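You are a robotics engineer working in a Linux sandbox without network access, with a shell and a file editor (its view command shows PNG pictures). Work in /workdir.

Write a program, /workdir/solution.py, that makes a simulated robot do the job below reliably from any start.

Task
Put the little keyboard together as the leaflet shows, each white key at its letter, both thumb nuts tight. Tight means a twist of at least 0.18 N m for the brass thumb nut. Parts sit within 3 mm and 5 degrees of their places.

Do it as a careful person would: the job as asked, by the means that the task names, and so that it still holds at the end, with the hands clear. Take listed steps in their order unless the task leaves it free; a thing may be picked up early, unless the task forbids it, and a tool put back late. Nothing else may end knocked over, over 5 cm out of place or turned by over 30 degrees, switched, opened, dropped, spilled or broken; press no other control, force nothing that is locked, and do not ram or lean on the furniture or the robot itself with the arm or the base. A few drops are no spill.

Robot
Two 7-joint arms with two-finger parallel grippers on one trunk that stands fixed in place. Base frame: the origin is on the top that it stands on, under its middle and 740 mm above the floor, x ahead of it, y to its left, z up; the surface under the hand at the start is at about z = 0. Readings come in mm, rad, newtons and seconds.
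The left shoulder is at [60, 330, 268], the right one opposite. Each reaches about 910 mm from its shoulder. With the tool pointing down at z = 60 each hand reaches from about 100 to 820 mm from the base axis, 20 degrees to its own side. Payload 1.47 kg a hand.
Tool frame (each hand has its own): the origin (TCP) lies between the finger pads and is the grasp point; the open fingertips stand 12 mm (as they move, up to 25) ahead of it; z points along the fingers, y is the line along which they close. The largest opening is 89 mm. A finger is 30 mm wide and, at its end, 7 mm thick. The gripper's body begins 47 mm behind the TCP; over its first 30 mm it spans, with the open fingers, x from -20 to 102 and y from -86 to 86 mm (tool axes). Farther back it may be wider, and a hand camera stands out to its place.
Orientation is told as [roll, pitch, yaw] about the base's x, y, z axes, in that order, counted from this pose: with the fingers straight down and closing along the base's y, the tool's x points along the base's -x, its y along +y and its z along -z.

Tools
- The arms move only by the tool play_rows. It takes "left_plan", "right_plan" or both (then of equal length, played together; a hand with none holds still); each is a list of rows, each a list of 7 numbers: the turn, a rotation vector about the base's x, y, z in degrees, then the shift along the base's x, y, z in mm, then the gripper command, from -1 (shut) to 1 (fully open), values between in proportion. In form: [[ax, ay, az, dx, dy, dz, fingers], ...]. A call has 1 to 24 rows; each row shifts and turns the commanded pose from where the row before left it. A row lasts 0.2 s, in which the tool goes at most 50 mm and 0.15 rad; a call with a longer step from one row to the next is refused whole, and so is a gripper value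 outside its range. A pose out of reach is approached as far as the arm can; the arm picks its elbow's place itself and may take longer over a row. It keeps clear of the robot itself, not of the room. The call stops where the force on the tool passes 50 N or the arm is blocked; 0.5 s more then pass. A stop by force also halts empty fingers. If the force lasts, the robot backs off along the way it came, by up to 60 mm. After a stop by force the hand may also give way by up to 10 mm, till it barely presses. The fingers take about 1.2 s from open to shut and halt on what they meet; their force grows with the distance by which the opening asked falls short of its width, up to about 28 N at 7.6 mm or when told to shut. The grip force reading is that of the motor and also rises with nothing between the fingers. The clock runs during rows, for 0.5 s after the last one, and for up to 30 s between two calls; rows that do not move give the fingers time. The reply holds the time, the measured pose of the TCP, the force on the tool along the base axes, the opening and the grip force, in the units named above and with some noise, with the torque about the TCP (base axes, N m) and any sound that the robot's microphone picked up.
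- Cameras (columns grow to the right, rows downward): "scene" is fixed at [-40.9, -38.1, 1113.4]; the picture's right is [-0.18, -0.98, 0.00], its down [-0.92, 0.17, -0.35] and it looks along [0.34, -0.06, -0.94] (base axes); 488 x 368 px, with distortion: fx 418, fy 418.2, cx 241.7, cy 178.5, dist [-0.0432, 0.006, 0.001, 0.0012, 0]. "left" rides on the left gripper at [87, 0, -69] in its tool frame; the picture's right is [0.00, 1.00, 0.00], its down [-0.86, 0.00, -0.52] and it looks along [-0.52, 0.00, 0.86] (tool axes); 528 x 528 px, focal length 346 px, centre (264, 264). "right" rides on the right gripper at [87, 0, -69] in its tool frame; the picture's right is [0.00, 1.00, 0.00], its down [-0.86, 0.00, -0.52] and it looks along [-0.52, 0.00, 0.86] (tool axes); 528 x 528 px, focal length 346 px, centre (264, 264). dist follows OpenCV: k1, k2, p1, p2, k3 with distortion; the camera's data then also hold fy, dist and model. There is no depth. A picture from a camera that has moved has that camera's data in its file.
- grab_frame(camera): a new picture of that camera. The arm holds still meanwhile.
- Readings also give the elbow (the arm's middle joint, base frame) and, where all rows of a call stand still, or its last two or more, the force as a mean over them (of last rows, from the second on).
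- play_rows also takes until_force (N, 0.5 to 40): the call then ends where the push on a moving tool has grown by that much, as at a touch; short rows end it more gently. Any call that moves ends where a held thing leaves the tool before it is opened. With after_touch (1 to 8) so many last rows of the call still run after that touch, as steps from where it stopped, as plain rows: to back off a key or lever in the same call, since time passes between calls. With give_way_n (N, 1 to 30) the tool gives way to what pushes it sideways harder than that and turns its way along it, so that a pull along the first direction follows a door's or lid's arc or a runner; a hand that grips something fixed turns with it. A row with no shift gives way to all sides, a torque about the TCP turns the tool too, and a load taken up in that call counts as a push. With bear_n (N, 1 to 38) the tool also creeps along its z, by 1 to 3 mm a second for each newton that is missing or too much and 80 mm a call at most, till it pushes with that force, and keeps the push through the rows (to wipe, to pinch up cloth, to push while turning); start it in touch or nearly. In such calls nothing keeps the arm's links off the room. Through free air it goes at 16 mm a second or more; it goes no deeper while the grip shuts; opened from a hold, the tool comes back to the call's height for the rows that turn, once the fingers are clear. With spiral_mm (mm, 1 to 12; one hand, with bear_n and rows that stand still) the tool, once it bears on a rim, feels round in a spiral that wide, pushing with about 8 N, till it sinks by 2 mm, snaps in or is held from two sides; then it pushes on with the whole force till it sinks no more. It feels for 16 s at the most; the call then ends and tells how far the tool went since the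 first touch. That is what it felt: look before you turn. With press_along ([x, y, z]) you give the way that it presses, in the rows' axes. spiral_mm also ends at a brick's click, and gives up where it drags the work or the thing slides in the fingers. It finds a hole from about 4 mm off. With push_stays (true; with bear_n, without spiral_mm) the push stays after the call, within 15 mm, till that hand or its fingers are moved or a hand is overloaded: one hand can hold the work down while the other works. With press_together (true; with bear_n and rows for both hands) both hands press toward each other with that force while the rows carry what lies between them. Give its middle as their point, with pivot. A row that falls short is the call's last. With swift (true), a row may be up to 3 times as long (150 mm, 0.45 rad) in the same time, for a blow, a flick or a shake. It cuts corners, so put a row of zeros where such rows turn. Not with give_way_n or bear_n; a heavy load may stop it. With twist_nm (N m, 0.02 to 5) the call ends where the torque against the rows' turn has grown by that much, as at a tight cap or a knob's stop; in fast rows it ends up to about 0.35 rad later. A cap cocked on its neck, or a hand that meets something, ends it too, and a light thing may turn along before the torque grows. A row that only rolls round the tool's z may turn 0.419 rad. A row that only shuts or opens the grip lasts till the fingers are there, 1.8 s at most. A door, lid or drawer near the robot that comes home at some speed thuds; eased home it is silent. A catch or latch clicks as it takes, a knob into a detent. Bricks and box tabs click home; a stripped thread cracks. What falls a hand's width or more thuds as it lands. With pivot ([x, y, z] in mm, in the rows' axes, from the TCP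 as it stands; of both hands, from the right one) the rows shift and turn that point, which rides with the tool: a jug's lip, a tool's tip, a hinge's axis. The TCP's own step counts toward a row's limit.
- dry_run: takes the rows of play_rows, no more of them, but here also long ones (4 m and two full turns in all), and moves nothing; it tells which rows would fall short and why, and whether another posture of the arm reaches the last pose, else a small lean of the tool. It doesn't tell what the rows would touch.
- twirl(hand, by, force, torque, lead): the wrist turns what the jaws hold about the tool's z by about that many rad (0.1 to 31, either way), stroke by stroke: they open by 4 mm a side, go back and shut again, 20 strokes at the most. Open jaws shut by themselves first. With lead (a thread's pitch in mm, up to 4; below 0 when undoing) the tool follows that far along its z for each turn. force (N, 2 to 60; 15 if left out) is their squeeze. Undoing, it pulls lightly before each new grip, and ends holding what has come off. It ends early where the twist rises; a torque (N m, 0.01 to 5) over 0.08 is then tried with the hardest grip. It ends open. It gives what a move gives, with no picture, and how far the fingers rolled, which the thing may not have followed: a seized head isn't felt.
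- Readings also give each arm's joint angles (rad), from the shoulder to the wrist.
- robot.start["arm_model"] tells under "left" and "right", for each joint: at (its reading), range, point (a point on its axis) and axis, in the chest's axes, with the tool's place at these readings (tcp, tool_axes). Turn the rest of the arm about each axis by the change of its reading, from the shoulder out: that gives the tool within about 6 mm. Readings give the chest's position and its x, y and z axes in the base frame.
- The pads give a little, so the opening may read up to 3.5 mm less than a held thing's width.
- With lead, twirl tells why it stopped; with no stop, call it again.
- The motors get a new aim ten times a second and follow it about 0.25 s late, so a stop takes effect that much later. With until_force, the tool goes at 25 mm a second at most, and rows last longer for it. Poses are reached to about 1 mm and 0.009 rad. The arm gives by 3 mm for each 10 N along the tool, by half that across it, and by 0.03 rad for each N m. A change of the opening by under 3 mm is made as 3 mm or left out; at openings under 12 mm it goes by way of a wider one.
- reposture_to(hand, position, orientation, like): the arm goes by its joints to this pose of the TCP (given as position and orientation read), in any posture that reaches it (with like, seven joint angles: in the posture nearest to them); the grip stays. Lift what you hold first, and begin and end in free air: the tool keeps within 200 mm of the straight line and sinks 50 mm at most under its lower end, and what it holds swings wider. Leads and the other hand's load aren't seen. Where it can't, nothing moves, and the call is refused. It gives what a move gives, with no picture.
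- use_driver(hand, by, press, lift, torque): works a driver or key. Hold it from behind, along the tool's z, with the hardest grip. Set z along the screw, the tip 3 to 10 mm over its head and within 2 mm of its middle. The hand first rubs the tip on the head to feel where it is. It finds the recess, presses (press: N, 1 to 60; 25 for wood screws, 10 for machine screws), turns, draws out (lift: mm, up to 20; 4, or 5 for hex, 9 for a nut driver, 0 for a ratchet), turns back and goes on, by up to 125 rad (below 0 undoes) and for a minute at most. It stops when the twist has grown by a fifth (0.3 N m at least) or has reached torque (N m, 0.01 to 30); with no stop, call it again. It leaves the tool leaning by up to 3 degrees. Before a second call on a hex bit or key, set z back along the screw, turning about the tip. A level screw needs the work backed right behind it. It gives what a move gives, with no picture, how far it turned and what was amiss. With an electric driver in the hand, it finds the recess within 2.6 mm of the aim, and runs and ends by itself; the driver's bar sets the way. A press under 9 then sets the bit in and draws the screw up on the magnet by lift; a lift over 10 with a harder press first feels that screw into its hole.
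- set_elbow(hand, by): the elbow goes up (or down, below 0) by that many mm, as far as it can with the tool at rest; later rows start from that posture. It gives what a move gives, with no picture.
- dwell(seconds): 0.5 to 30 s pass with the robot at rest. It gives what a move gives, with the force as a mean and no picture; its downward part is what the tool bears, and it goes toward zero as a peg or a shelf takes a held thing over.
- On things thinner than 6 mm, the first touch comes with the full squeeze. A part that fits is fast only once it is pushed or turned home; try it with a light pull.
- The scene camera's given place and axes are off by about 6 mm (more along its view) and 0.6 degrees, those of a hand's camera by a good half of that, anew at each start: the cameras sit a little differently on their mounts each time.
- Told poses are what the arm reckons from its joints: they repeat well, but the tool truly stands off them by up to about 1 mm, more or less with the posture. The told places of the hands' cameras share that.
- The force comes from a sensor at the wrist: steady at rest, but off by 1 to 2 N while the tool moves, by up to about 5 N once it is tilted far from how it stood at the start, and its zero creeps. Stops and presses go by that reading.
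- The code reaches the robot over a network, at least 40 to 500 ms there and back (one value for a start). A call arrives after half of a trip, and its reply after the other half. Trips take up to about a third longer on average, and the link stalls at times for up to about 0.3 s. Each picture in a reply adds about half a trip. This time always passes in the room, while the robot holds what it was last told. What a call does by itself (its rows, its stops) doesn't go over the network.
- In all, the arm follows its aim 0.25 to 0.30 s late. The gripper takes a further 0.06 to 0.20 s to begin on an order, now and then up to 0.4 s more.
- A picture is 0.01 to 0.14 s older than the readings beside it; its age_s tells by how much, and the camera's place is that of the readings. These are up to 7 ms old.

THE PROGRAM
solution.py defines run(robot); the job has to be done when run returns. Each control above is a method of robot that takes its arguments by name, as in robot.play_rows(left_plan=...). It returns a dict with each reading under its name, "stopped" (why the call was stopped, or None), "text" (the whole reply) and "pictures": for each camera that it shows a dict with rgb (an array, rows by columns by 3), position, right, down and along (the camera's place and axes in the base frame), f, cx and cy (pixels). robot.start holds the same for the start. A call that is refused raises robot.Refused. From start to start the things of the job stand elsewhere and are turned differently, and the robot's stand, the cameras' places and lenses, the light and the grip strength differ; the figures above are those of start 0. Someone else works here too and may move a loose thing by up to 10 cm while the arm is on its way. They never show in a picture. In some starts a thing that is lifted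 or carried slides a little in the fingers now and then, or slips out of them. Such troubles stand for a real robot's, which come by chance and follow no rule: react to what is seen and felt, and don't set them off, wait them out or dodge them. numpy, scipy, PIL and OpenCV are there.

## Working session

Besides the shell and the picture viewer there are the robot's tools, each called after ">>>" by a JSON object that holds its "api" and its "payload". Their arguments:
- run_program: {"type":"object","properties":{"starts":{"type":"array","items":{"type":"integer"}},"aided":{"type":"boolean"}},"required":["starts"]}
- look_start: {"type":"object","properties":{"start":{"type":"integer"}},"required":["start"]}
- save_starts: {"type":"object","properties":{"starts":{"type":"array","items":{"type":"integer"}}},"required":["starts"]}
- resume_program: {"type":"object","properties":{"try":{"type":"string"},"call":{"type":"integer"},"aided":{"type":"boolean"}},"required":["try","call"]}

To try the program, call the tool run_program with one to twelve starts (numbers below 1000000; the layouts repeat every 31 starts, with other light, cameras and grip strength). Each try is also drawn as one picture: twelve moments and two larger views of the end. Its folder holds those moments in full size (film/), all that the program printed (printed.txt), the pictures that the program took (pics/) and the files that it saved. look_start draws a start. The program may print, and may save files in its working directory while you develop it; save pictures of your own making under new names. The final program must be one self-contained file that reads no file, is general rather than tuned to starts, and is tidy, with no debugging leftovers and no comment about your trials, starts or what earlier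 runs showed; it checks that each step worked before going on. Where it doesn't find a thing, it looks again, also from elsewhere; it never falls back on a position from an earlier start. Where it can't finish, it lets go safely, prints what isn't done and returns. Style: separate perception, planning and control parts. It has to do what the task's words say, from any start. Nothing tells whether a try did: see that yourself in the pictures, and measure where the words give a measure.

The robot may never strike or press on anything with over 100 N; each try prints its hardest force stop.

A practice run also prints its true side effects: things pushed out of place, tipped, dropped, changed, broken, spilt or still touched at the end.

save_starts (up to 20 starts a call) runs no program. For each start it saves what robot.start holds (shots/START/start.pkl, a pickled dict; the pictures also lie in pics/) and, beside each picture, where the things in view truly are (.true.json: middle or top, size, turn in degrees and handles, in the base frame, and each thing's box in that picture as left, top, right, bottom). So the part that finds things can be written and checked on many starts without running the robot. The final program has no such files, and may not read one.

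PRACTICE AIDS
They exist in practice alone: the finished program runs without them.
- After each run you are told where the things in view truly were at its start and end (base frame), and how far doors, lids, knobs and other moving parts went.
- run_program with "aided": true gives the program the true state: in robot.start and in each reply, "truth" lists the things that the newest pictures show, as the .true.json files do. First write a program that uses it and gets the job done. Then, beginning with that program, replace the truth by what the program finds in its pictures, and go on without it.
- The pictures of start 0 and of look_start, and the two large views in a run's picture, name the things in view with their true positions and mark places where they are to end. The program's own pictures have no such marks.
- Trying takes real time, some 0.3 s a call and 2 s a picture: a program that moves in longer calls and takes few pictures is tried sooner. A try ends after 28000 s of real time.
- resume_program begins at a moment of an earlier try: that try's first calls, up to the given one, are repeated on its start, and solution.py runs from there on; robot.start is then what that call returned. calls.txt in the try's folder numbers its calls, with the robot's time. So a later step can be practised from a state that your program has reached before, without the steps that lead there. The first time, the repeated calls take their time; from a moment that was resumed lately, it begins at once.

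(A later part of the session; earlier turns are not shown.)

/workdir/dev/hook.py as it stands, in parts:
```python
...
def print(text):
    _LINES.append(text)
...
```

```bash
cd /workdir; cat dev/verify.py
```

```text
exec(open('dev/off.py').read())
import json
ims=[]
for d in sorted(glob.glob('runs/%s_*'%sys.argv[1])):
    L=[l.split() for l in open(d+'/calls.txt') if l[0].isdigit()]
    print(d[-3:],'twirl s',[round(float(l[1])-float(L[i-1][1])) for i,l in enumerate(L) if l[3]=='twirl'])
    f=sorted(glob.glob(d+'/pics/*.png'),key=lambda f:int(f.split('/')[-1].split('_')[0]))[-2]
    im=cv2.imread(f); im=(255*(im/255.)**.75).astype(np.uint8)[100:420,110:528].copy()
    cv2.putText(im,d[-3:],(5,20),0,.7,(0,255,255),2); ims.append(im)
sheet(ims,4)
```

```bash
cd /workdir; cmp solution.py dev/final_022.py && echo same; cat src/60_control.py
```

```text
same


# =============================================================================
# Control
# =============================================================================

MAX_ROWS = 24
ROW_TURN = 0.14
TOUCH_FORCE, FIRM_FORCE = 5.0, 10.0


class Setback(Exception):
    """A step did not work; the job looks again and starts it anew."""


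class Link:
    """The connection to the robot; it keeps the newest readings."""

    def __init__(self, robot):
        self.robot = robot
        self.readings = robot.start

    def call(self, control, **arguments):
        try:
            self.readings = getattr(self.robot, control)(**arguments)
        except self.robot.Refused as refusal:
            raise Setback(f"{control} was refused: {refusal}") from refusal
        return self.readings


class Arm:
    """Moves one arm and keeps track of the pose that it was last told to take, and of what it holds."""

    def __init__(self, link, name):
        self.link, self.name = link, name
        self.kinematics = Kinematics(link.robot.start, name)
        self.camera = Camera()
        self.hold = None
        self.asked_opening = self.opening
        self.aim, self.aim_weight = self.tool, 1

    def reading(self, what):
        return np.array(self.link.readings[f"{self.name}_{what}"], float)

    @property
    def tool(self):
        axes = Rotation.from_euler("xyz", self.reading("orientation")).as_matrix() @ np.diag([-1, 1, -1.0])
        return pose(self.reading("position"), axes)

    @property
    def opening(self):
        return float(self.reading("opening"))

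    @property
    def joints(self):
        return self.reading("joint angles")

    @property
    def load(self):
        """What it holds, as a list of (shape, pose) pairs."""
        return [(self.hold.part.shape, self.tool @ self.hold.pose)] if self.hold else []

    def look(self):
        picture = self.link.robot.grab_frame(camera=self.name)["pictures"][self.name]
        return View(picture, self.camera, self.tool, self.opening)

    def play(self, steps, **options):
        """Plays steps of shift and turn; gives the reason if they were stopped."""
        fingers = float(np.clip(2 * self.asked_opening / FULL_OPENING - 1, -1, 1))
        for first in range(0, len(steps), MAX_ROWS):
            batch = steps[first:first + MAX_ROWS]
            rows = [[*np.degrees(s[3:]).tolist(), *s[:3].tolist(), fingers] for s in batch]
            stopped = self.link.call("play_rows", **{f"{self.name}_plan": rows}, **options)["stopped"]
            if stopped:
                self.aim, self.aim_weight = self.tool, 0
                return stopped
            for step in batch:
                self.aim = nudged(self.aim, step)
        self.settle_aim()
        return None

    def settle_aim(self):
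        """Averages the readings in free air, which scatter about the commanded pose."""
        if np.linalg.norm(self.reading("contact_force")) > 4 + 4 * lean(self.aim):
            return
        error = difference(self.tool, self.aim)
        if np.abs(error[:3]).max() > 2 or np.abs(error[3:]).max() > 0.02:
            self.aim_weight = 0
        self.aim_weight = min(self.aim_weight + 1, 8)
        self.aim = nudged(self.aim, error / self.aim_weight)

    def steps_to(self, target, stride):
        step = difference(target, self.aim)
        count = int(max(np.linalg.norm(step[:3]) / stride, np.linalg.norm(step[3:]) / ROW_TURN)) + 1
        return [step / count] * count

    def check(self, stopped=None):
        if self.hold and self.opening < self.hold.width - 4.5:
            raise Setback("it left the fingers")
        if stopped:
            raise Setback(f"the arm stopped: {stopped}")

    def move(self, target, stride=25.0):
        """Goes straight to a pose near by."""
        self.check(self.play(self.steps_to(target, stride)))

    def feel(self, target, stride=4.0, force=TOUCH_FORCE):
        """Goes straight towards a pose until it touches something; gives the distance that is left."""
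        self.play(self.steps_to(target, stride), until_force=force)
        self.check()
        return float(np.linalg.norm(difference(target, self.tool)[:3]))

    def feel_for_hole(self):
        """Rubs what it holds round in a spiral until it sinks."""
        sank = self.play([np.zeros(6)] * 2, bear_n=6, spiral_mm=5)
        note("spiral", "", self.opening, self.tool)  #DEV
        self.aim, self.aim_weight = self.tool, 0
        if not sank:
            self.feel(shift(z=0.3) @ self.aim)  # a guarded step takes off the push that is left
        self.check()

    def reposture(self, target):
        """Goes to a pose by the joints, into the elbow-up posture."""
        joints = self.kinematics.solve(target)
        if joints is None:
            raise Setback("the place is out of reach")
        orientation = Rotation.from_matrix(target[:3, :3] @ np.diag([-1, 1, -1.0])).as_euler("xyz")
        try:
            reply = self.link.call("reposture_to", hand=self.name, position=target[:3, 3].tolist(),
                                   orientation=orientation.tolist(), like=joints.tolist())
        except Setback:
            self.kinematics.refused.append(joints)
            raise
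        self.aim, self.aim_weight = self.tool, 1
        self.check(reply["stopped"])

    def set_opening(self, opening):
        self.asked_opening = min(opening, FULL_OPENING)
        if abs(self.opening - self.asked_opening) > 2:
            self.play([np.zeros(6)] * 2)

    def grasp(self, hold, where):
        """Shuts the fingers on a part at a pose; tells whether what they met is as wide as the part."""
        wide = self.asked_opening
        self.set_opening(0)
        note("grasp", hold.part.name, self.opening, self.tool)  #DEV
        if -3.5 < self.opening - hold.width < 2.5:
            self.hold = hold
            hold.take(inverse(self.tool) @ where)
        else:
            self.set_opening(wide)
        return self.hold is not None

    def release(self, opening):
        self.hold = None
        self.set_opening(opening)

    def screw(self, torque, lead):
        """Turns what is between the fingers on; tells whether the twist rose to the torque."""
        self.hold, stopped = None, None
        for _ in range(5):
            stopped = self.link.call("twirl", hand=self.name, by=31, force=15, torque=torque, lead=lead)["stopped"]
            note("twirl", stopped, self.opening, self.tool)  #DEV
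            if stopped:
                break
        self.aim, self.aim_weight, self.asked_opening = self.tool, 1, self.opening
        return "torque" in (stopped or "")
```

```bash
cd /workdir; cat src/70_job.py; grep -n "NUT_" src/20_kit.py; cat dev/build.sh
```

```text
# =============================================================================
# The job
# =============================================================================

ATTEMPTS = 12
SWEEPS = ((370, 80), (440, 10), (300, 80))  # where rows of views from high up begin
PROBES = (0, 0, 0.9, -0.9, 1.7, -1.7)  # tries at a seat, along the tool's x, where the camera judges worst
NUT_TORQUE, NUT_LEAD = 0.25, 1.0


class Job:
    def __init__(self, robot):
        link = Link(robot)
        self.arms = {arm.kinematics: arm for arm in (Arm(link, "left"), Arm(link, "right"))}
        self.bench = Bench()
        self.planner = Planner(self.bench, list(self.arms))
        self.busy = None

    # ----- Getting about -----

    def rise(self, arm):
        if lowest_point(arm.aim, arm.hold) < CLEAR_HEIGHT - 5:
            arm.move(lifted(arm.aim, arm.hold))

    def travel(self, arm, target):
        self.rise(arm)
        for via in self.planner.way(arm.kinematics, arm.joints, target, arm.hold):
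            arm.reposture(via)

    def park(self, arm):
        self.travel(arm, self.planner.parking(arm.kinematics))

    def use(self, kinematics):
        """The arm to work with; the other one gets out of its way."""
        if self.busy not in (None, kinematics):
            self.park(self.arms[self.busy])
        self.busy = kinematics
        return self.arms[kinematics]

    def nearest(self, point):
        return min(self.arms, key=lambda k: np.hypot(*(point - k.shoulder)[:2]))

    def look_from(self, arm, tool):
        self.travel(arm, tool)
        if not arm.hold:
            arm.set_opening(FULL_OPENING)
        return arm.look()

    # ----- Finding things -----

    def overview(self, x, y):
        """A view straight down from high up, from as near to a place as the board reaches."""
        if self.bench.board is not None:
            y = np.clip(y, *(self.bench.board[1, 3] + np.array([-0.5, 0.5]) * BOARD_SIZE[1]))
        arm = self.use(self.nearest(np.array([x, y, 0])))
        return self.look_from(arm, overview_pose(x, y))

    def sweep(self, x, first):
        """A row of views from high up: first ahead of the robot, then on to the board's ends."""
        views = [self.overview(x, side * y) for side in (1, -1) for y in (first, first + 160)]
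        if self.bench.board is None:
            self.bench.board = find_board(views)
        return views + [self.overview(x, side * y) for side in (-1, 1)
                        for y in np.arange(first + 320, side * self.bench.board[1, 3] + 560, 160)]

    def learn_camera(self, arm, views):
        """Looks at the chassis from several sides to learn an arm's camera; tells whether the views agree."""
        bearing, radius = arm.kinematics.polar(self.bench.chassis)[:2]
        views = [view for view in views if view.camera is arm.camera]
        for height, spin in ((200, 0), (135, -1.8), (135, 0), (135, 1.8)):
            tool = arm.kinematics.from_polar([bearing, min(radius, 620), height, 0, 0, spin])
            views.append(self.look_from(arm, tool))
        chassis, error = calibrate(arm.camera, views, self.bench.chassis)
        note("calibrate", arm.name, error, chassis, None, difference(arm.camera.mount, np.eye(4)))  #DEV
        if error > 0.72:
            return False
        self.bench.chassis = chassis
        learn_colours(arm.camera, views, chassis)
        return True

    def survey(self):
        """Finds the board and the chassis, learns both cameras on the chassis, then finds the parts."""
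        bench = self.bench
        for arm in sorted(self.arms.values(), key=lambda a: -a.tool[1, 3] * a.kinematics.side):
            arm.reposture(arm.kinematics.from_polar([0.3 * arm.kinematics.side, 280, 330, 0, 0, 0]))
        for track in SWEEPS:
            views = self.sweep(*track)
            for arm in self.arms.values():
                find_fingers(arm.camera, [view for view in views if view.camera is arm.camera])
            bench.chassis, bench.board = find_chassis(views), find_board(views)
            if bench.chassis is not None and all(self.learn_camera(self.use(k), views) for k in reversed(self.arms)):
                break
        else:
            raise Setback("the chassis is nowhere to be seen")
        bench.board = find_board(views)
        bench.search_all(views)

    def look_over_chassis(self):
        """Two views that show all of the assembly."""
        for _ in range(3):
            chassis = self.bench.chassis
            arm = self.use(self.nearest(chassis[:3, 3]))
            views = [self.look_from(arm, overview_pose(*apply(chassis, (x, 0, 0))[:2], 300)) for x in (-70, 70)]
            if self.chassis_stayed(arm, views):
                return views
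        raise Setback("the chassis cannot be made out")

    def chassis_stayed(self, arm, views, obstacles=()):
        """Tells whether the views show the chassis where it was; if they do not, finds it again from high up."""
        if self.bench.track_chassis(views, obstacles):
            return True
        x, y = self.bench.chassis[:2, 3]
        for aside in (0, 70, -70):
            view = self.look_from(arm, overview_pose(x, y + aside * arm.kinematics.side))
            if self.bench.relocate_chassis(view, arm.load):
                return False
        raise Setback("the chassis is nowhere to be seen")

    def search_everywhere(self, part, track, thorough=False):
        """Looks for a part all over the bench and, unless it is clearly seen there, on the assembly."""
        part.last_seen = None
        views = self.look_over_chassis()
        if not self.bench.search(part, self.sweep(*track), self.bench.whole_plan()):
            self.bench.search_assembly(part, views, thorough)

    def find(self, part):
        """Finds a loose part from near by, looking ever more widely if need be; gives the views."""
        for round_ in range(5):
            if part.last_seen is not None:
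                point = apply(part.last_seen, part.shape.middle)
                plan = self.planner.pick(part, part.last_seen, self.busy)
                arm = self.use(plan[0] if plan else self.nearest(point))
                views = [self.look_from(arm, tool) for tool in self.planner.viewpoints(arm.kinematics, point)]
                if views and self.bench.locate(part, views):
                    if np.linalg.norm(apply(part.pose, part.shape.middle) - point) < 50:
                        return views
                    continue
                if round_ == 0 and self.bench.locate(part, [self.overview(370, point[1] + y) for y in (-70, 70)]):
                    continue
            self.search_everywhere(part, SWEEPS[1 + round_ % 2], thorough=round_ == 2)
        raise Setback("it is nowhere to be seen")

    # ----- Handling parts -----

    def pick(self, part, views):
        plan = self.planner.pick(part, part.pose, self.busy)
        if plan is None:
            self.planner.misses[part] += 2
            self.bench.swap_twins(part)
            raise Setback("no hand can take it where it lies")
        kinematics, hold, opening = plan
        self.planner.uses[kinematics, hold.grip] += 1
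        arm = self.use(kinematics)
        before = backed_off(part.pose @ inverse(hold.pose), APPROACH)
        self.travel(arm, lifted(before))
        arm.set_opening(opening)
        arm.move(before)
        if not self.bench.still_there(part, views, arm.look()):
            raise Setback("it is no longer where it was")
        self.planner.misses[part] += 1
        if arm.feel(part.pose @ inverse(hold.pose)) > 3 or not arm.grasp(hold, part.pose):
            arm.move(before)
            raise Setback("the fingers did not get it")
        part.pose = None
        arm.move(shift(z=20) @ arm.aim, stride=8)
        self.rise(arm)
        self.planner.misses[part] = 0
        return arm

    def drag(self, part):
        """Sets the shut fingertips on a part that cannot be taken, and slides it away from what hems it in."""
        self.planner.misses[part] = 2
        plan = self.planner.dragging(part)
        if plan is not None:
            kinematics, tool, step = plan
            arm = self.use(kinematics)
            self.travel(arm, lifted(tool))
            arm.set_opening(0)
            arm.feel(shift(z=-6) @ tool)
            arm.move(shift(z=-1.5) @ arm.aim)
            arm.feel(pose(step) @ arm.aim, stride=3, force=FIRM_FORCE)
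            part.pose, part.last_seen = None, pose(step) @ part.pose

    def measure_hold(self, arm):
        """Looks how the part sits between the fingers; gives the view."""
        view = arm.look()
        found = find_in_hand(arm.hold.part, arm.hold.pose, view, self.bench.things()[:1])
        if found is None:
            raise Setback("it does not sit in the fingers as it should")
        arm.hold.pose = found
        return view

    def deliver(self, arm):
        """Seats what the arm holds, or brings it a step nearer to that."""
        if self.planner.seating(arm.kinematics, arm.hold):
            self.seat(arm)
            return
        self.measure_hold(arm)
        plan = arm.hold.grip.along[2] >= 0 and self.planner.handover(arm.kinematics, arm.hold)
        if plan:
            self.deliver(self.hand_over(arm, *plan))
        else:
            self.set_down(arm)

    def set_down(self, arm):
        """Sets what an arm holds on the board: squarely, else with the fingers straight down, else where it is."""
        hold = arm.hold
        for down in (hold.grip.along, hold.pose[2, :3]):
            target = self.planner.resting_place(arm.kinematics, hold, down)
            if target is not None:
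                self.travel(arm, lifted(target, hold))
                arm.move(shift(z=25) @ target)
                break
        else:
            target = self.bench.settled(hold.part, arm.tool @ hold.pose, 0) @ inverse(hold.pose)
        arm.feel(shift(z=-2) @ target, stride=2.5)
        hold.part.last_seen = hold.part.pose = arm.tool @ hold.pose
        arm.release(hold.width + 13)
        arm.move(backed_off(arm.aim, APPROACH))

    def hand_over(self, giver, offering, hold):
        """Holds a part out at a pose and has the other hand take a new hold of it; gives that arm."""
        taker = self.arms[self.planner.other(giver.kinematics)]
        self.travel(giver, offering)
        self.measure_hold(giver)
        taking = giver.tool @ giver.hold.pose @ inverse(hold.pose)
        taker.set_opening(hold.width + 18)
        try:
            self.travel(taker, backed_off(taking, 50))
            if taker.feel(taking) > 3 or not taker.grasp(hold, taking @ hold.pose):
                raise Setback("the other hand did not get it")
            giver.release(giver.hold.width + 13)
        finally:
            empty, full = (giver, taker) if taker.hold else (taker, giver)
            self.busy = full.kinematics
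            empty.move(backed_off(empty.aim, 50))
            self.park(empty)
        return taker

    def line_up(self, arm, offset):
        """Brings the held part just over its seat; gives the tool's pose at the seat and the height to let go at."""
        hold, stage = arm.hold, 0
        for _ in range(8):
            if stage and not self.chassis_stayed(arm, [self.measure_hold(arm)], arm.load):
                stage = 0
            seating = self.planner.seating(arm.kinematics, hold)
            if seating is None:
                raise Setback("it cannot be seated as it is held")
            target = self.bench.chassis @ seating[0] @ inverse(hold.pose) @ offset
            aside = np.linalg.norm(difference(target, arm.aim)[:2])
            if stage:
                arm.move(shift(z=hold.part.entry + (9, 3)[stage - 1]) @ target)
            elif aside > 10 or lowest_point(arm.aim, hold) > CLEAR_HEIGHT - 5:
                self.travel(arm, lifted(target, hold))
            if stage == 2:
                return target, seating[1]
            stage += 1
        raise Setback("the chassis cannot be made out")

    def seat(self, arm):
        """Lowers the held part into its seat; each new try makes up for the sideways miss seen in the last."""
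        hold, part, aside = arm.hold, arm.hold.part, 0.0
        for probe in PROBES:
            target, drop = self.line_up(arm, shift(probe, aside))
            bottom, leeway = shift(z=drop or -0.5) @ target, max(drop + Part.leeway, part.leeway)
            if (drop + arm.feel(bottom, stride=2) > leeway and part.on_studs
                    and drop + arm.feel(bottom, stride=2, force=FIRM_FORCE) > part.entry - 3):
                arm.feel_for_hole()
                self.bench.track_chassis([arm.look()], arm.load)
            note("down", part.name, drop, arm.tool, None, difference(arm.tool, target))  #DEV
            self.measure_hold(arm)
            local = inverse(self.bench.chassis) @ arm.tool @ hold.pose
            if part.fits(local, leeway, 0.08):
                break
            miss = arm.tool[:3, 1] @ (self.bench.chassis @ (local - part.seat))[:3, 3]
            aside = np.clip(aside - 0.8 * miss, -1.2, 1.2)
        else:
            raise Setback("it does not go into its seat")
        part.last_seen = self.bench.chassis @ part.seat
        arm.release(hold.release)
        if part.needs_turning:
            self.tighten(arm, part, local)
        self.confirm(arm, part)

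    def tighten(self, arm, nut, local):
        """Centres the open hand on a nut that sits on its stud, and turns it tight."""
        height = np.clip(local[2, 3] - NUT_SEAT, 0, NUT_THREAD)
        target = (pose(apply(self.bench.chassis @ nut.seat, Z * height)) @ turn(Z * heading(arm.aim[:3, 0]))
                  @ nut.grips[0].tool)
        arm.set_opening(2 * NUT_RADIUS + 10)
        if np.linalg.norm(difference(target, arm.aim)[:3]) > 20:
            self.travel(arm, lifted(target))
        if arm.feel(target) > 3 or not arm.screw(NUT_TORQUE, NUT_LEAD):
            raise Setback("it did not get tight")
        nut.needs_turning = False

    def confirm(self, arm, part):
        """Takes the hand off a part and looks whether it sits."""
        arm.move(shift(z=15) @ arm.aim, stride=8)
        self.rise(arm)
        arm.set_opening(FULL_OPENING)
        view = arm.look()
        if self.chassis_stayed(arm, [view], [(part.shape, part.last_seen)]):
            self.bench.set_seated(part, self.bench.sits(part, [view]))
        part.last_seen = self.bench.chassis @ part.seat

    def recover(self):
        """Gets both hands empty and clear after a setback."""
        for arm in self.arms.values():
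            if arm.hold:
                arm.play([np.zeros(6)] * 3)
                hold = arm.hold
                if arm.opening < hold.width - 4.5:
                    hold.part.last_seen = self.bench.settled(hold.part, arm.tool @ hold.pose)
                    arm.hold = None
                else:
                    self.set_down(arm)
            self.rise(arm)

    def advance(self, part):
        """Looks where a part is, and does what is to be done with it next."""
        views = self.find(part)
        local = inverse(self.bench.chassis) @ part.pose
        if part.needs_turning and part.fits(local, part.leeway, 0.15):
            self.tighten(self.arms[self.busy], part, local)
            self.confirm(self.arms[self.busy], part)
        elif part.fits(local):
            self.bench.set_seated(part, local)
        elif isinstance(part, Nut) and not part.needs_turning:
            part.needs_turning = True
        elif self.planner.misses[part] > 3:
            self.drag(part)
        else:
            self.deliver(self.pick(part, views))

    def mount(self, part):
        """Puts one part in its place, starting anew after each setback."""
        if skip(part): return  #DEV
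        for kinematics in self.arms:
            kinematics.refused.clear()
        for attempt in range(ATTEMPTS):
            if part.seated is None:
                try:
                    self.recover()
                    if attempt % 5 == 4:
                        self.search_everywhere(part, SWEEPS[0], thorough=True)
                    self.advance(part)
                except Setback as setback:
                    print(f"{part.name}: {setback}")
        if part.seated is None:
            raise Setback(f"the {part.name} could not be put in its place")

    def inspect(self):
        """Looks over all that has been seated; what does not sit counts as loose again."""
        bench, views = self.bench, self.look_over_chassis()
        for part in bench.parts:
            if part.seated is not None and bench.sits(part, views) is None:
                part.last_seen = bench.chassis @ part.seated
                bench.set_seated(part, None)

    def assemble(self):
        self.survey()
        parts = self.bench.parts
        for stage in ([part for part in parts if not isinstance(part, (Cover, Nut))], parts):
            for part in stage:
                self.mount(part)
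            self.inspect()

    def leave(self):
        """Sets down what is still held and takes both hands out of the way."""
        for _ in range(ATTEMPTS):
            try:
                self.recover()
                for arm in self.arms.values():
                    self.park(arm)
                return
            except Setback as setback:
                print(f"Clearing the hands: {setback}")


def run(robot):
    job = Job(robot)
    try:
        job.assemble()
    except Setback as setback:
        print(f"Stopped: {setback}")
    finally:
        job.leave()
    missing = [part.name for part in job.bench.parts if part.seated is None]
    print("Not in place: " + ", ".join(missing) if missing else "The keyboard is put together.")
21:KEY_SEAT, WHEEL_SEAT, COVER_SEAT, NUT_SEAT = 18.3, 42.5, 28.8, 45.6
29:NUT_RADIUS, NUT_HEIGHT, NUT_COLLAR, NUT_THREAD = 13.0, 15.7, 5.1, 6.1
112:    rim = [circle((0, 0, z), NUT_RADIUS - knurl, count=32) for z, knurl in ((NUT_COLLAR, 0.2), (NUT_HEIGHT, 0.55))]
113:    solids = [Solid(np.vstack(rim)), cylinder((0, 0, NUT_COLLAR / 2), 7, NUT_COLLAR, 2, 12)]
114:    return Shape(solids, [(circle((0, 0, z), 3.1, count=12), n) for z, n in ((NUT_HEIGHT, Z), (0, -Z))])
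310:    paint, footprints, entry, leeway, axis, on_studs = "brass", [(26, 26)], STUD_TOP - NUT_SEAT, 9.0, Z, True
315:        super().__init__(f"thumb nut {number}", nut_shape(), shift(x, PIN_Y, NUT_SEAT))
317:        self.grips = [Grip((0, 0, NUT_HEIGHT - depth), -Z, X, 2 * NUT_RADIUS, (10 - depth) / 10, seats=True)
319:        self.grips += spare_grips((0, 0, NUT_HEIGHT - 10), -Z, X, 2 * NUT_RADIUS)
322:        self.grips += nips(Z * NUT_HEIGHT, -Z, X, 2 * NUT_RADIUS, (4, 6, 9)) + nips((0, 0, 0), Z, X, 14, (4,))
323:        self.grips += nips((0, NUT_RADIUS, (NUT_COLLAR + NUT_HEIGHT) / 2), -Y, X, NUT_HEIGHT - NUT_COLLAR, (4, 5.5))
#!/bin/bash
# build.sh final | build.sh dev 'skip-expression'
cd /workdir
if [ "$1" = final ]; then cat src/*.py | grep -v '#DEV$' > solution.py
else (cat src/*.py dev/hook.py; echo "SKIP = lambda part: ${2:-False}") > solution.py; fi
python3 -c "import ast;ast.parse(open('solution.py').read())" && wc -l solution.py
```

```bash
cd /workdir; grep -h "twirl" runs/*/notes.txt 2>/dev/null | sed -E 's/^[0-9. ]*//' | cut -c1-160 | sed -E 's/[0-9]+\.[0-9]+ .*//' | sort | uniq -c | sort -rn | head -20; ls runs | tail -30; grep -h twirl runs/021_*/notes.txt | head -12 | cut -c1-260
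```

```text
      2 #534 p156 twirl the twist at the wrist rose to the torque asked for 
      2 #533 p156 twirl None 
      2 #532 p156 twirl None 
      2 #520 p150 twirl None 
      2 #497 p151 twirl None 
      2 #491 p143 twirl None 
      1 #715 p241 twirl the twist at the wrist rose to the torque asked for 
      1 #714 p241 twirl None 
      1 #713 p241 twirl None 
      1 #699 p187 twirl the twist at the wrist rose to the torque asked for 
      1 #698 p187 twirl None 
      1 #697 p187 twirl None 
      1 #696 p188 twirl the twist at the wrist rose to the torque asked for 
      1 #695 p197 twirl the twist at the wrist rose to the torque asked for 
      1 #695 p188 twirl None 
      1 #694 p197 twirl None 
      1 #694 p188 twirl None 
      1 #693 p197 twirl None 
      1 #684 p202 twirl the twist at the wrist rose to the torque asked for 
      1 #683 p202 twirl None 
020_start1130
020_start1136
020_start1138
020_start1140
020_start1142
020_start1143
020_start1145
021_start1149
021_start1154
021_start1160
021_start1162
021_start1165
021_start1166
021_start1176
021_start1177
022_start252
022_start256
022_start261
022_start262
022_start266
022_start268
022_start270
022_start272
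022_start274
022_start275
022_start277
022_start278
023_start256
024_start256
025_start256
```

```bash
cd /workdir; sed -n 445,475p runs/022_start256/calls.txt | cut -c1-220; cat dev/knurl.py
```

```text
445 698.2 s grab_frame
446 699.5 s play_rows
447 699.6 s grab_frame
448 700.8 s play_rows
449 702.8 s play_rows
450 702.9 s grab_frame
451 704.4 s play_rows
452 705.7 s play_rows
453 706.6 s play_rows
454 771.0 s twirl
455 832.5 s twirl
456 883.8 s twirl
457 884.9 s play_rows
458 886.0 s play_rows
459 887.9 s play_rows
460 888.2 s grab_frame
461 891.4 s reposture_to
462 891.7 s grab_frame
463 893.1 s reposture_to
464 893.3 s grab_frame
465 895.1 s reposture_to
466 897.1 s play_rows
467 898.6 s play_rows
468 898.8 s grab_frame
469 901.4 s play_rows
470 903.1 s play_rows
471 904.5 s play_rows
472 905.8 s play_rows
473 907.7 s reposture_to
474 907.9 s grab_frame
475 909.0 s play_rows
import cv2,glob,json,sys,numpy as np
F=sorted(glob.glob('runs/%s*/pics/*t.png'%sys.argv[1]),key=lambda f:int(f.split('/')[-1].split('_')[0])); out=[]
for f in F:
    j=json.load(open(f[:-4]+'.json')); im=cv2.imread(f).astype(np.float32); g=im[...,1]
    R=np.c_[j['right'],j['down'],j['along']]; e=np.array(j['position'])
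    ray=R@np.array([-3/j['f'],(334-263.5)/j['f'],1]); c=e+ray*(82.5-e[2])/ray[2]
    a=np.radians(np.arange(0,360,.5)); r=np.arange(7,17,.05)
    for _ in range(4):
        P=(c+r[:,None,None]*np.c_[np.cos(a),np.sin(a),0*a]-e)@R; p=(263.5+j['f']*P[...,:2]/P[...,2:]).astype(np.float32)
        pol=cv2.remap(g,p,None,cv2.INTER_CUBIC); top=np.median(pol[:20])
        rad=r[(pol<.8*top).argmax(0)]; h=2*(rad*np.exp(1j*a)).mean(); c=c+(h.real,h.imag,0)
    H=[(rad*np.exp(1j*k*a)).mean() for k in range(40)]; k=12+np.argmax(np.abs(H[12:])); out.append(pol[50:150])
    print(f.split('/')[-1],c.round(1),'r %.1f teeth'%rad.mean(),k,'amp %.2f'%abs(H[24]),'angle %.1f'%(np.degrees(np.angle(H[24]))/24))
cv2.imwrite('v/a.png',np.vstack(out))
```

```bash
cd /workdir; grep -h " twirl " runs/*/notes.txt | sed -E 's/^#[0-9]+ p[0-9]+ twirl //' | sed -E 's/ [0-9]+\.[0-9]+.*//' | sort | uniq -c | sort -rn; for r in 023 024 025; do echo == $r; cut -c1-200 runs/${r}_start256/printed.txt | head -40; done; ls runs | tail -5
```

```text
      2   #534 p156 twirl the twist at the wrist rose to the torque asked for
      2   #533 p156 twirl None
      2   #532 p156 twirl None
      2   #520 p150 twirl None
      2   #497 p151 twirl None
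      2   #491 p143 twirl None
      1   #715 p241 twirl the twist at the wrist rose to the torque asked for
      1   #714 p241 twirl None
      1   #713 p241 twirl None
      1   #699 p187 twirl the twist at the wrist rose to the torque asked for
      1   #698 p187 twirl None
      1   #697 p187 twirl None
      1   #696 p188 twirl the twist at the wrist rose to the torque asked for
      1   #695 p197 twirl the twist at the wrist rose to the torque asked for
      1   #695 p188 twirl None
      1   #694 p197 twirl None
      1   #694 p188 twirl None
      1   #693 p197 twirl None
      1   #684 p202 twirl the twist at the wrist rose to the torque asked for
      1   #683 p202 twirl None
      1   #682 p202 twirl None
      1   #670 p227 twirl the twist at the wrist rose to the torque asked for
      1   #669 p227 twirl None
      1   #668 p227 twirl None
      1   #657 p193 twirl the twist at the wrist rose to the torque asked for
      1   #656 p193 twirl None
      1   #655 p193 twirl None
      1   #654 p195 twirl the twist at the wrist rose to the torque asked for
      1   #653 p195 twirl None
      1   #652 p195 twirl None
      1   #649 p188 twirl the twist at the wrist rose to the torque asked for
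      1   #648 p188 twirl None
      1   #647 p188 twirl None
      1   #598 p164 twirl the twist at the wrist rose to the torque asked for
      1   #597 p164 twirl None
      1   #596 p164 twirl None
      1   #583 p162 twirl the twist at the wrist rose to the torque asked for
      1   #582 p162 twirl None
      1   #581 p162 twirl None
      1   #580 p161 twirl the twist at the wrist rose to the torque asked for
      1   #579 p161 twirl None
      1   #578 p163 twirl the twist at the wrist rose to the torque asked for
      1   #578 p161 twirl None
      1   #577 p163 twirl None
      1   #576 p163 twirl None
      1   #568 p163 twirl the twist at the wrist rose to the torque asked for
      1   #567 p163 twirl None
      1   #566 p163 twirl None
      1   #563 p163 twirl the twist at the wrist rose to the torque asked for
      1   #562 p163 twirl None
      1   #561 p163 twirl None
      1   #557 p165 twirl the grip shut on nothing
      1   #551 p157 twirl the twist at the wrist rose to the torque asked for
      1   #550 p157 twirl None
      1   #550 p154 twirl the twist at the wrist rose to the torque asked for
      1   #549 p157 twirl None
      1   #549 p154 twirl None
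      1   #548 p156 twirl the twist at the wrist rose to the torque asked for
      1   #548 p154 twirl None
      1   #547 p156 twirl None
      1   #546 p156 twirl None
      1   #541 p154 twirl the twist at the wrist rose to the torque asked for
      1   #540 p154 twirl None
      1   #539 p156 twirl the twist at the wrist rose to the torque asked for
      1   #539 p154 twirl None
      1   #538 p156 twirl None
      1   #537 p156 twirl None
      1   #528 p158 twirl the twist at the wrist rose to the torque asked for
      1   #527 p158 twirl None
      1   #526 p158 twirl None
      1   #522 p150 twirl the twist at the wrist rose to the torque asked for
      1   #521 p150 twirl the twist at the wrist rose to the torque asked for
      1   #521 p150 twirl None
      1   #519 p155 twirl the twist at the wrist rose to the torque asked for
      1   #519 p150 twirl None
      1   #518 p155 twirl None
      1   #517 p155 twirl None
      1   #514 p152 twirl the twist at the wrist rose to the torque asked for
      1   #513 p152 twirl None
      1   #512 p152 twirl None
      1   #505 p149 twirl the twist at the wrist rose to the torque asked for
      1   #504 p149 twirl None
      1   #503 p149 twirl None
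      1   #502 p149 twirl the twist at the wrist rose to the torque asked for
      1   #501 p149 twirl None
      1   #500 p149 twirl None
      1   #499 p151 twirl the twist at the wrist rose to the torque asked for
      1   #498 p151 twirl the twist at the wrist rose to the torque asked for
      1   #498 p151 twirl None
      1   #496 p151 twirl None
      1   #495 p148 twirl the twist at the wrist rose to the torque asked for
      1   #494 p148 twirl None
      1   #493 p148 twirl None
      1   #493 p143 twirl the twist at the wrist rose to the torque asked for
      1   #492 p143 twirl the twist at the wrist rose to the torque asked for
      1   #492 p143 twirl None
      1   #490 p148 twirl the twist at the wrist rose to the torque asked for
      1   #490 p143 twirl None
      1   #489 p148 twirl None
      1   #488 p148 twirl None
      1   #473 p142 twirl the twist at the wrist rose to the torque asked for
      1   #472 p142 twirl None
      1   #471 p142 twirl None
      1   #469 p144 twirl the twist at the wrist rose to the torque asked for
      1   #468 p144 twirl None
      1   #467 p144 twirl None
      1   #465 p141 twirl the twist at the wrist rose to the torque asked for
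      1   #464 p141 twirl None
      1   #463 p141 twirl None
      1   #1050 p350 twirl the twist at the wrist rose to the torque asked for
      1   #1049 p350 twirl None
      1   #1048 p350 twirl None
== 023
the twist at the wrist rose to the torque asked for
[]
shut 25.3 2.726 0.03
2.725 0.17
2.712 0.19
2.7 0.2
2.688 0.18
2.677 0.18
2.665 0.17
2.653 0.21
2.641 0.21
[]
[]
== 024
t: 883.8
left_position: [255.4, 501.4, 280.1]
left_orientation: [0.0, 0.0, -2.426]
left_contact_force: [0.2, -0.2, -0.2]
left_mean force: [0.19, -0.25, -0.28]
left_torque: [0.02, 0.04, -0.01]
left_opening: 88.9
left_grip_force: 0.0
left_joint angles: [-0.696, -0.771, -0.017, 2.531, -0.012, 1.384, 0.009]
left_elbow: [-69.1, 224.0, 514.8]
right_position: [515.7, 122.0, 93.6]
right_orientation: [-0.019, 0.007, 2.726]
ri
[-0.06, -0.02, 0.0] [-0.1, 0.6, 0.0] [515.7, 122.0, 93.6]
-1 [(27.9, [1.6, 2.1, -0.1], 0.05), 0.2, 0.19, 0.22, 0.21, 0.25, 0.21] [1.6, 1.8, 0.1]
-4 [(28.3, [0.1, 0.4, 0.1], 0.01), 0.22, 0.22, 0.16, 0.18, 0.14, 0.08, 0.02, 0.21, 0.18, 0.17, 0.18, 0.15, 0.14, 0.09, 0.06] [2.6, 1.4, 0.4]
2 [(27.6, [2.0, 3.1, 0.0], -0.01), -0.16, -0.23, -0.16, -0.16, -0.13, -0.16, -0.19, -0.17, -0.07, -0.19, 0.01, -0.09, -0.08, 0.03, -0.03, -0.11, -0.1, -0.13, -0.2, -0.2] [1.5, -3.0, 0.0]
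5 [(28.1, [1.7, 3.0, 0.0], 0.0), -0.05, -0.2, -0.06, -0.13, -0.02, -0.06, -0.03, -0.04, -0.03, -0.03, -0.02, -0.04] [1.1, -2.9, 0.6]
== 025
0.14 -0.2 stop 0.0 0.02 ; 0.18 -0.2 stop 0.0 0.0 ; 0.22 -0.2 stop -0.5 -0.07 ; 0.26 -0.2 stop -0.5 -0.07 ; 0.3 -0.2 stop -2.5 -0.03 ; 0.35 -0.2 - -4.2 0.23 ; 1 0.25 - 4.8 -0.22 ; 1 0.25 - 6.2 -0.3 ; 1
022_start277
022_start278
023_start256
024_start256
025_start256
```

```bash
cd /workdir
cat > solution.py <<'EOF'
import numpy as np
def run(robot):
    op=2*36/88.9-1
    def rows(r,**k): return robot.play_rows(right_plan=r,**k)
    def pic():
        rows([[0,0,0,0,0,7.5,op]]*2); robot.grab_frame(camera='right'); return rows([[0,0,0,0,0,-7.5,op]]*2)
    def stroke(deg,n):
        z=rows([[0,0,deg*n/4,0,0,0,op]]*4)['right_torque'][2]
        rows([[0,0,0,0,0,0,-1]]*2)
        r=rows([[0,0,-deg,0,0,0,-1]]*n,twist_nm=0.45)
        print('stroke',deg,n,r['stopped'],z,r['right_torque'],r['right_contact_force'],r['right_joint angles'][6])
        rows([[0,0,0,0,0,0,op]]*2)
    pic()
    stroke(3.5,8); pic()
    stroke(3.5,8); pic()
    stroke(7,4); pic()
    r=robot.twirl(hand='right',by=1.5,force=15,torque=0.6,lead=0.05)
    print(r['stopped'],'|',r['text'][-420:]); pic()
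EOF
```

```text
(no output)
```

>>> {"api": "resume_program", "payload": {"try": "022_start256", "call": 456, "aided": true}}

```text
start 256: the program ran to its end; ended at 927 s after 28 calls; force stops 0; side effects: none; picture: runs/026_start256/film.png
truly, at the start (base frame, mm): keyboard chassis middle [445.0, 50.0, 40.0], turned -90.0 degrees; low c white key middle [501.0, 389.0, 20.0], turned -88.0 degrees; d white key middle [321.0, 333.0, 20.0], turned -92.0 degrees; e white key middle [501.0, 277.0, 20.0], turned -89.0 degrees; f white key middle [254.0, 488.0, 21.0], turned -133.0 degrees; g white key middle [321.0, 277.0, 20.0], turned -88.0 degrees; a white key middle [501.0, 333.0, 20.0], turned -92.0 degrees; b white key middle [321.0, 389.0, 20.0], turned -89.0 degrees; high c white key middle [441.0, 492.0, 20.0], turned 16.0 degrees; black key middle [523.0, -170.0, 26.0], turned -85.0 degrees; black key middle [493.0, -210.0, 26.0], turned -91.0 degrees; black key middle [472.0, -265.0, 26.0], turned -87.0 degrees; black key middle [493.0, -300.0, 26.0], turned -92.0 degrees; black key middle [539.0, -376.0, 26.0], turned 21.0 degrees; pitch wheel middle [300.0, -312.0, 36.0], turned -168.0 degrees; hinge cover middle [198.0, 11.0, 17.0], turned -173.0 degrees
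truly, at the end (base frame, mm): keyboard chassis middle [446.0, 50.0, 40.0], turned -90.0 degrees; low c white key middle [449.0, 99.0, 38.0], turned -90.0 degrees; d white key middle [449.0, 75.0, 38.0], turned -90.0 degrees; e white key middle [448.0, 52.0, 38.0], turned -90.0 degrees; f white key middle [448.0, 28.0, 38.0], turned -91.0 degrees; g white key middle [448.0, 5.0, 38.0], turned -90.0 degrees; a white key middle [448.0, -19.0, 38.0], turned -90.0 degrees; b white key middle [448.0, -43.0, 38.0], turned -90.0 degrees; high c white key middle [448.0, -66.0, 38.0], turned -90.0 degrees; black key middle [473.0, 61.0, 44.0], turned -90.0 degrees; black key middle [473.0, 89.0, 44.0], turned -90.0 degrees; black key middle [472.0, -8.0, 44.0], turned -90.0 degrees; black key middle [472.0, -34.0, 44.0], turned -90.0 degrees; black key middle [472.0, 19.0, 44.0], turned -90.0 degrees; pitch wheel middle [406.0, 182.0, 53.0], turned -89.0 degrees; modulation wheel middle [407.0, 146.0, 53.0], turned 90.0 degrees
stroke 3.5 8 None -0.02 [-0.07, 0.04, 0.24] [-0.2, 0.5, 0.3] 1.194
stroke 3.5 8 None -0.01 [-0.11, 0.04, 0.23] [0.8, 1.1, 0.0] 1.197
stroke 7 4 None -0.01 [-0.02, 0.03, 0.19] [0.1, 3.1, 0.0] 1.192
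None | ntation: [-0.012, -0.019, 1.227]
right_contact_force: [-0.1, 0.4, 0.1]
right_mean force: [0.03, 0.47, 0.09]
right_torque: [-0.04, -0.04, -0.02]
right_opening: 38.5
right_grip_force: 0.0
right_joint angles: [0.977, 0.73, -0.267, 1.415, 0.208, 1.0, 2.581]
right_elbow: [201.9, -145.0, 453.1]
chest position: [0.1, 0.0, 268.1]
chest axes: [[1.0, 0.0, 0.0], [0.0, 1.0, 0.0], [0.0, 0.0, 1.0]]
fingers rolled: 1.501
strokes: 2
```

```bash
cd /workdir; cp dev/final_022.py solution.py; R=$(ls runs | tail -1); echo $R; cat runs/$R/printed.txt; python3 dev/knurl.py ${R%%_*}
```

```text
026_start256
stroke 3.5 8 None -0.02 [-0.07, 0.04, 0.24] [-0.2, 0.5, 0.3] 1.194
stroke 3.5 8 None -0.01 [-0.11, 0.04, 0.23] [0.8, 1.1, 0.0] 1.197
stroke 7 4 None -0.01 [-0.02, 0.03, 0.19] [0.1, 3.1, 0.0] 1.192
None | ntation: [-0.012, -0.019, 1.227]
right_contact_force: [-0.1, 0.4, 0.1]
right_mean force: [0.03, 0.47, 0.09]
right_torque: [-0.04, -0.04, -0.02]
right_opening: 38.5
right_grip_force: 0.0
right_joint angles: [0.977, 0.73, -0.267, 1.415, 0.208, 1.0, 2.581]
right_elbow: [201.9, -145.0, 453.1]
chest position: [0.1, 0.0, 268.1]
chest axes: [[1.0, 0.0, 0.0], [0.0, 1.0, 0.0], [0.0, 0.0, 1.0]]
fingers rolled: 1.501
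strokes: 2
508_right.png [515.7 122.7  82.5] r 7.2 teeth 12 amp 0.03 angle -3.7
515_right.png [515.6 122.8  82.5] r 7.3 teeth 13 amp 0.03 angle 3.5
522_right.png [515.5 123.3  82.5] r 7.2 teeth 18 amp 0.03 angle -1.5
529_right.png [516.  123.   82.5] r 7.2 teeth 12 amp 0.02 angle -3.1
533_right.png [519.8 121.4  82.5] r 7.9 teeth 12 amp 0.09 angle 5.5[ WARN:0@0.183] global loadsave.cpp:1063 imwrite_ Unsupported depth image for selected encoder is fallbacked to CV_8U.
```

```bash
cd /workdir; python3 - <<'EOF'
import cv2,glob,numpy as np
F=sorted(glob.glob('runs/026*/pics/*t.png'))
print(F)
ims=[cv2.resize((255*(cv2.imread(f)/255.)**.7).astype(np.uint8)[240:440,164:364],None,fx=1.6,fy=1.6,interpolation=cv2.INTER_CUBIC) for f in F]
cv2.imwrite('v/a.png',np.hstack(ims))
EOF
```

```text
['runs/026_start256/pics/508_right.png', 'runs/026_start256/pics/515_right.png', 'runs/026_start256/pics/522_right.png', 'runs/026_start256/pics/529_right.png', 'runs/026_start256/pics/533_right.png']
```

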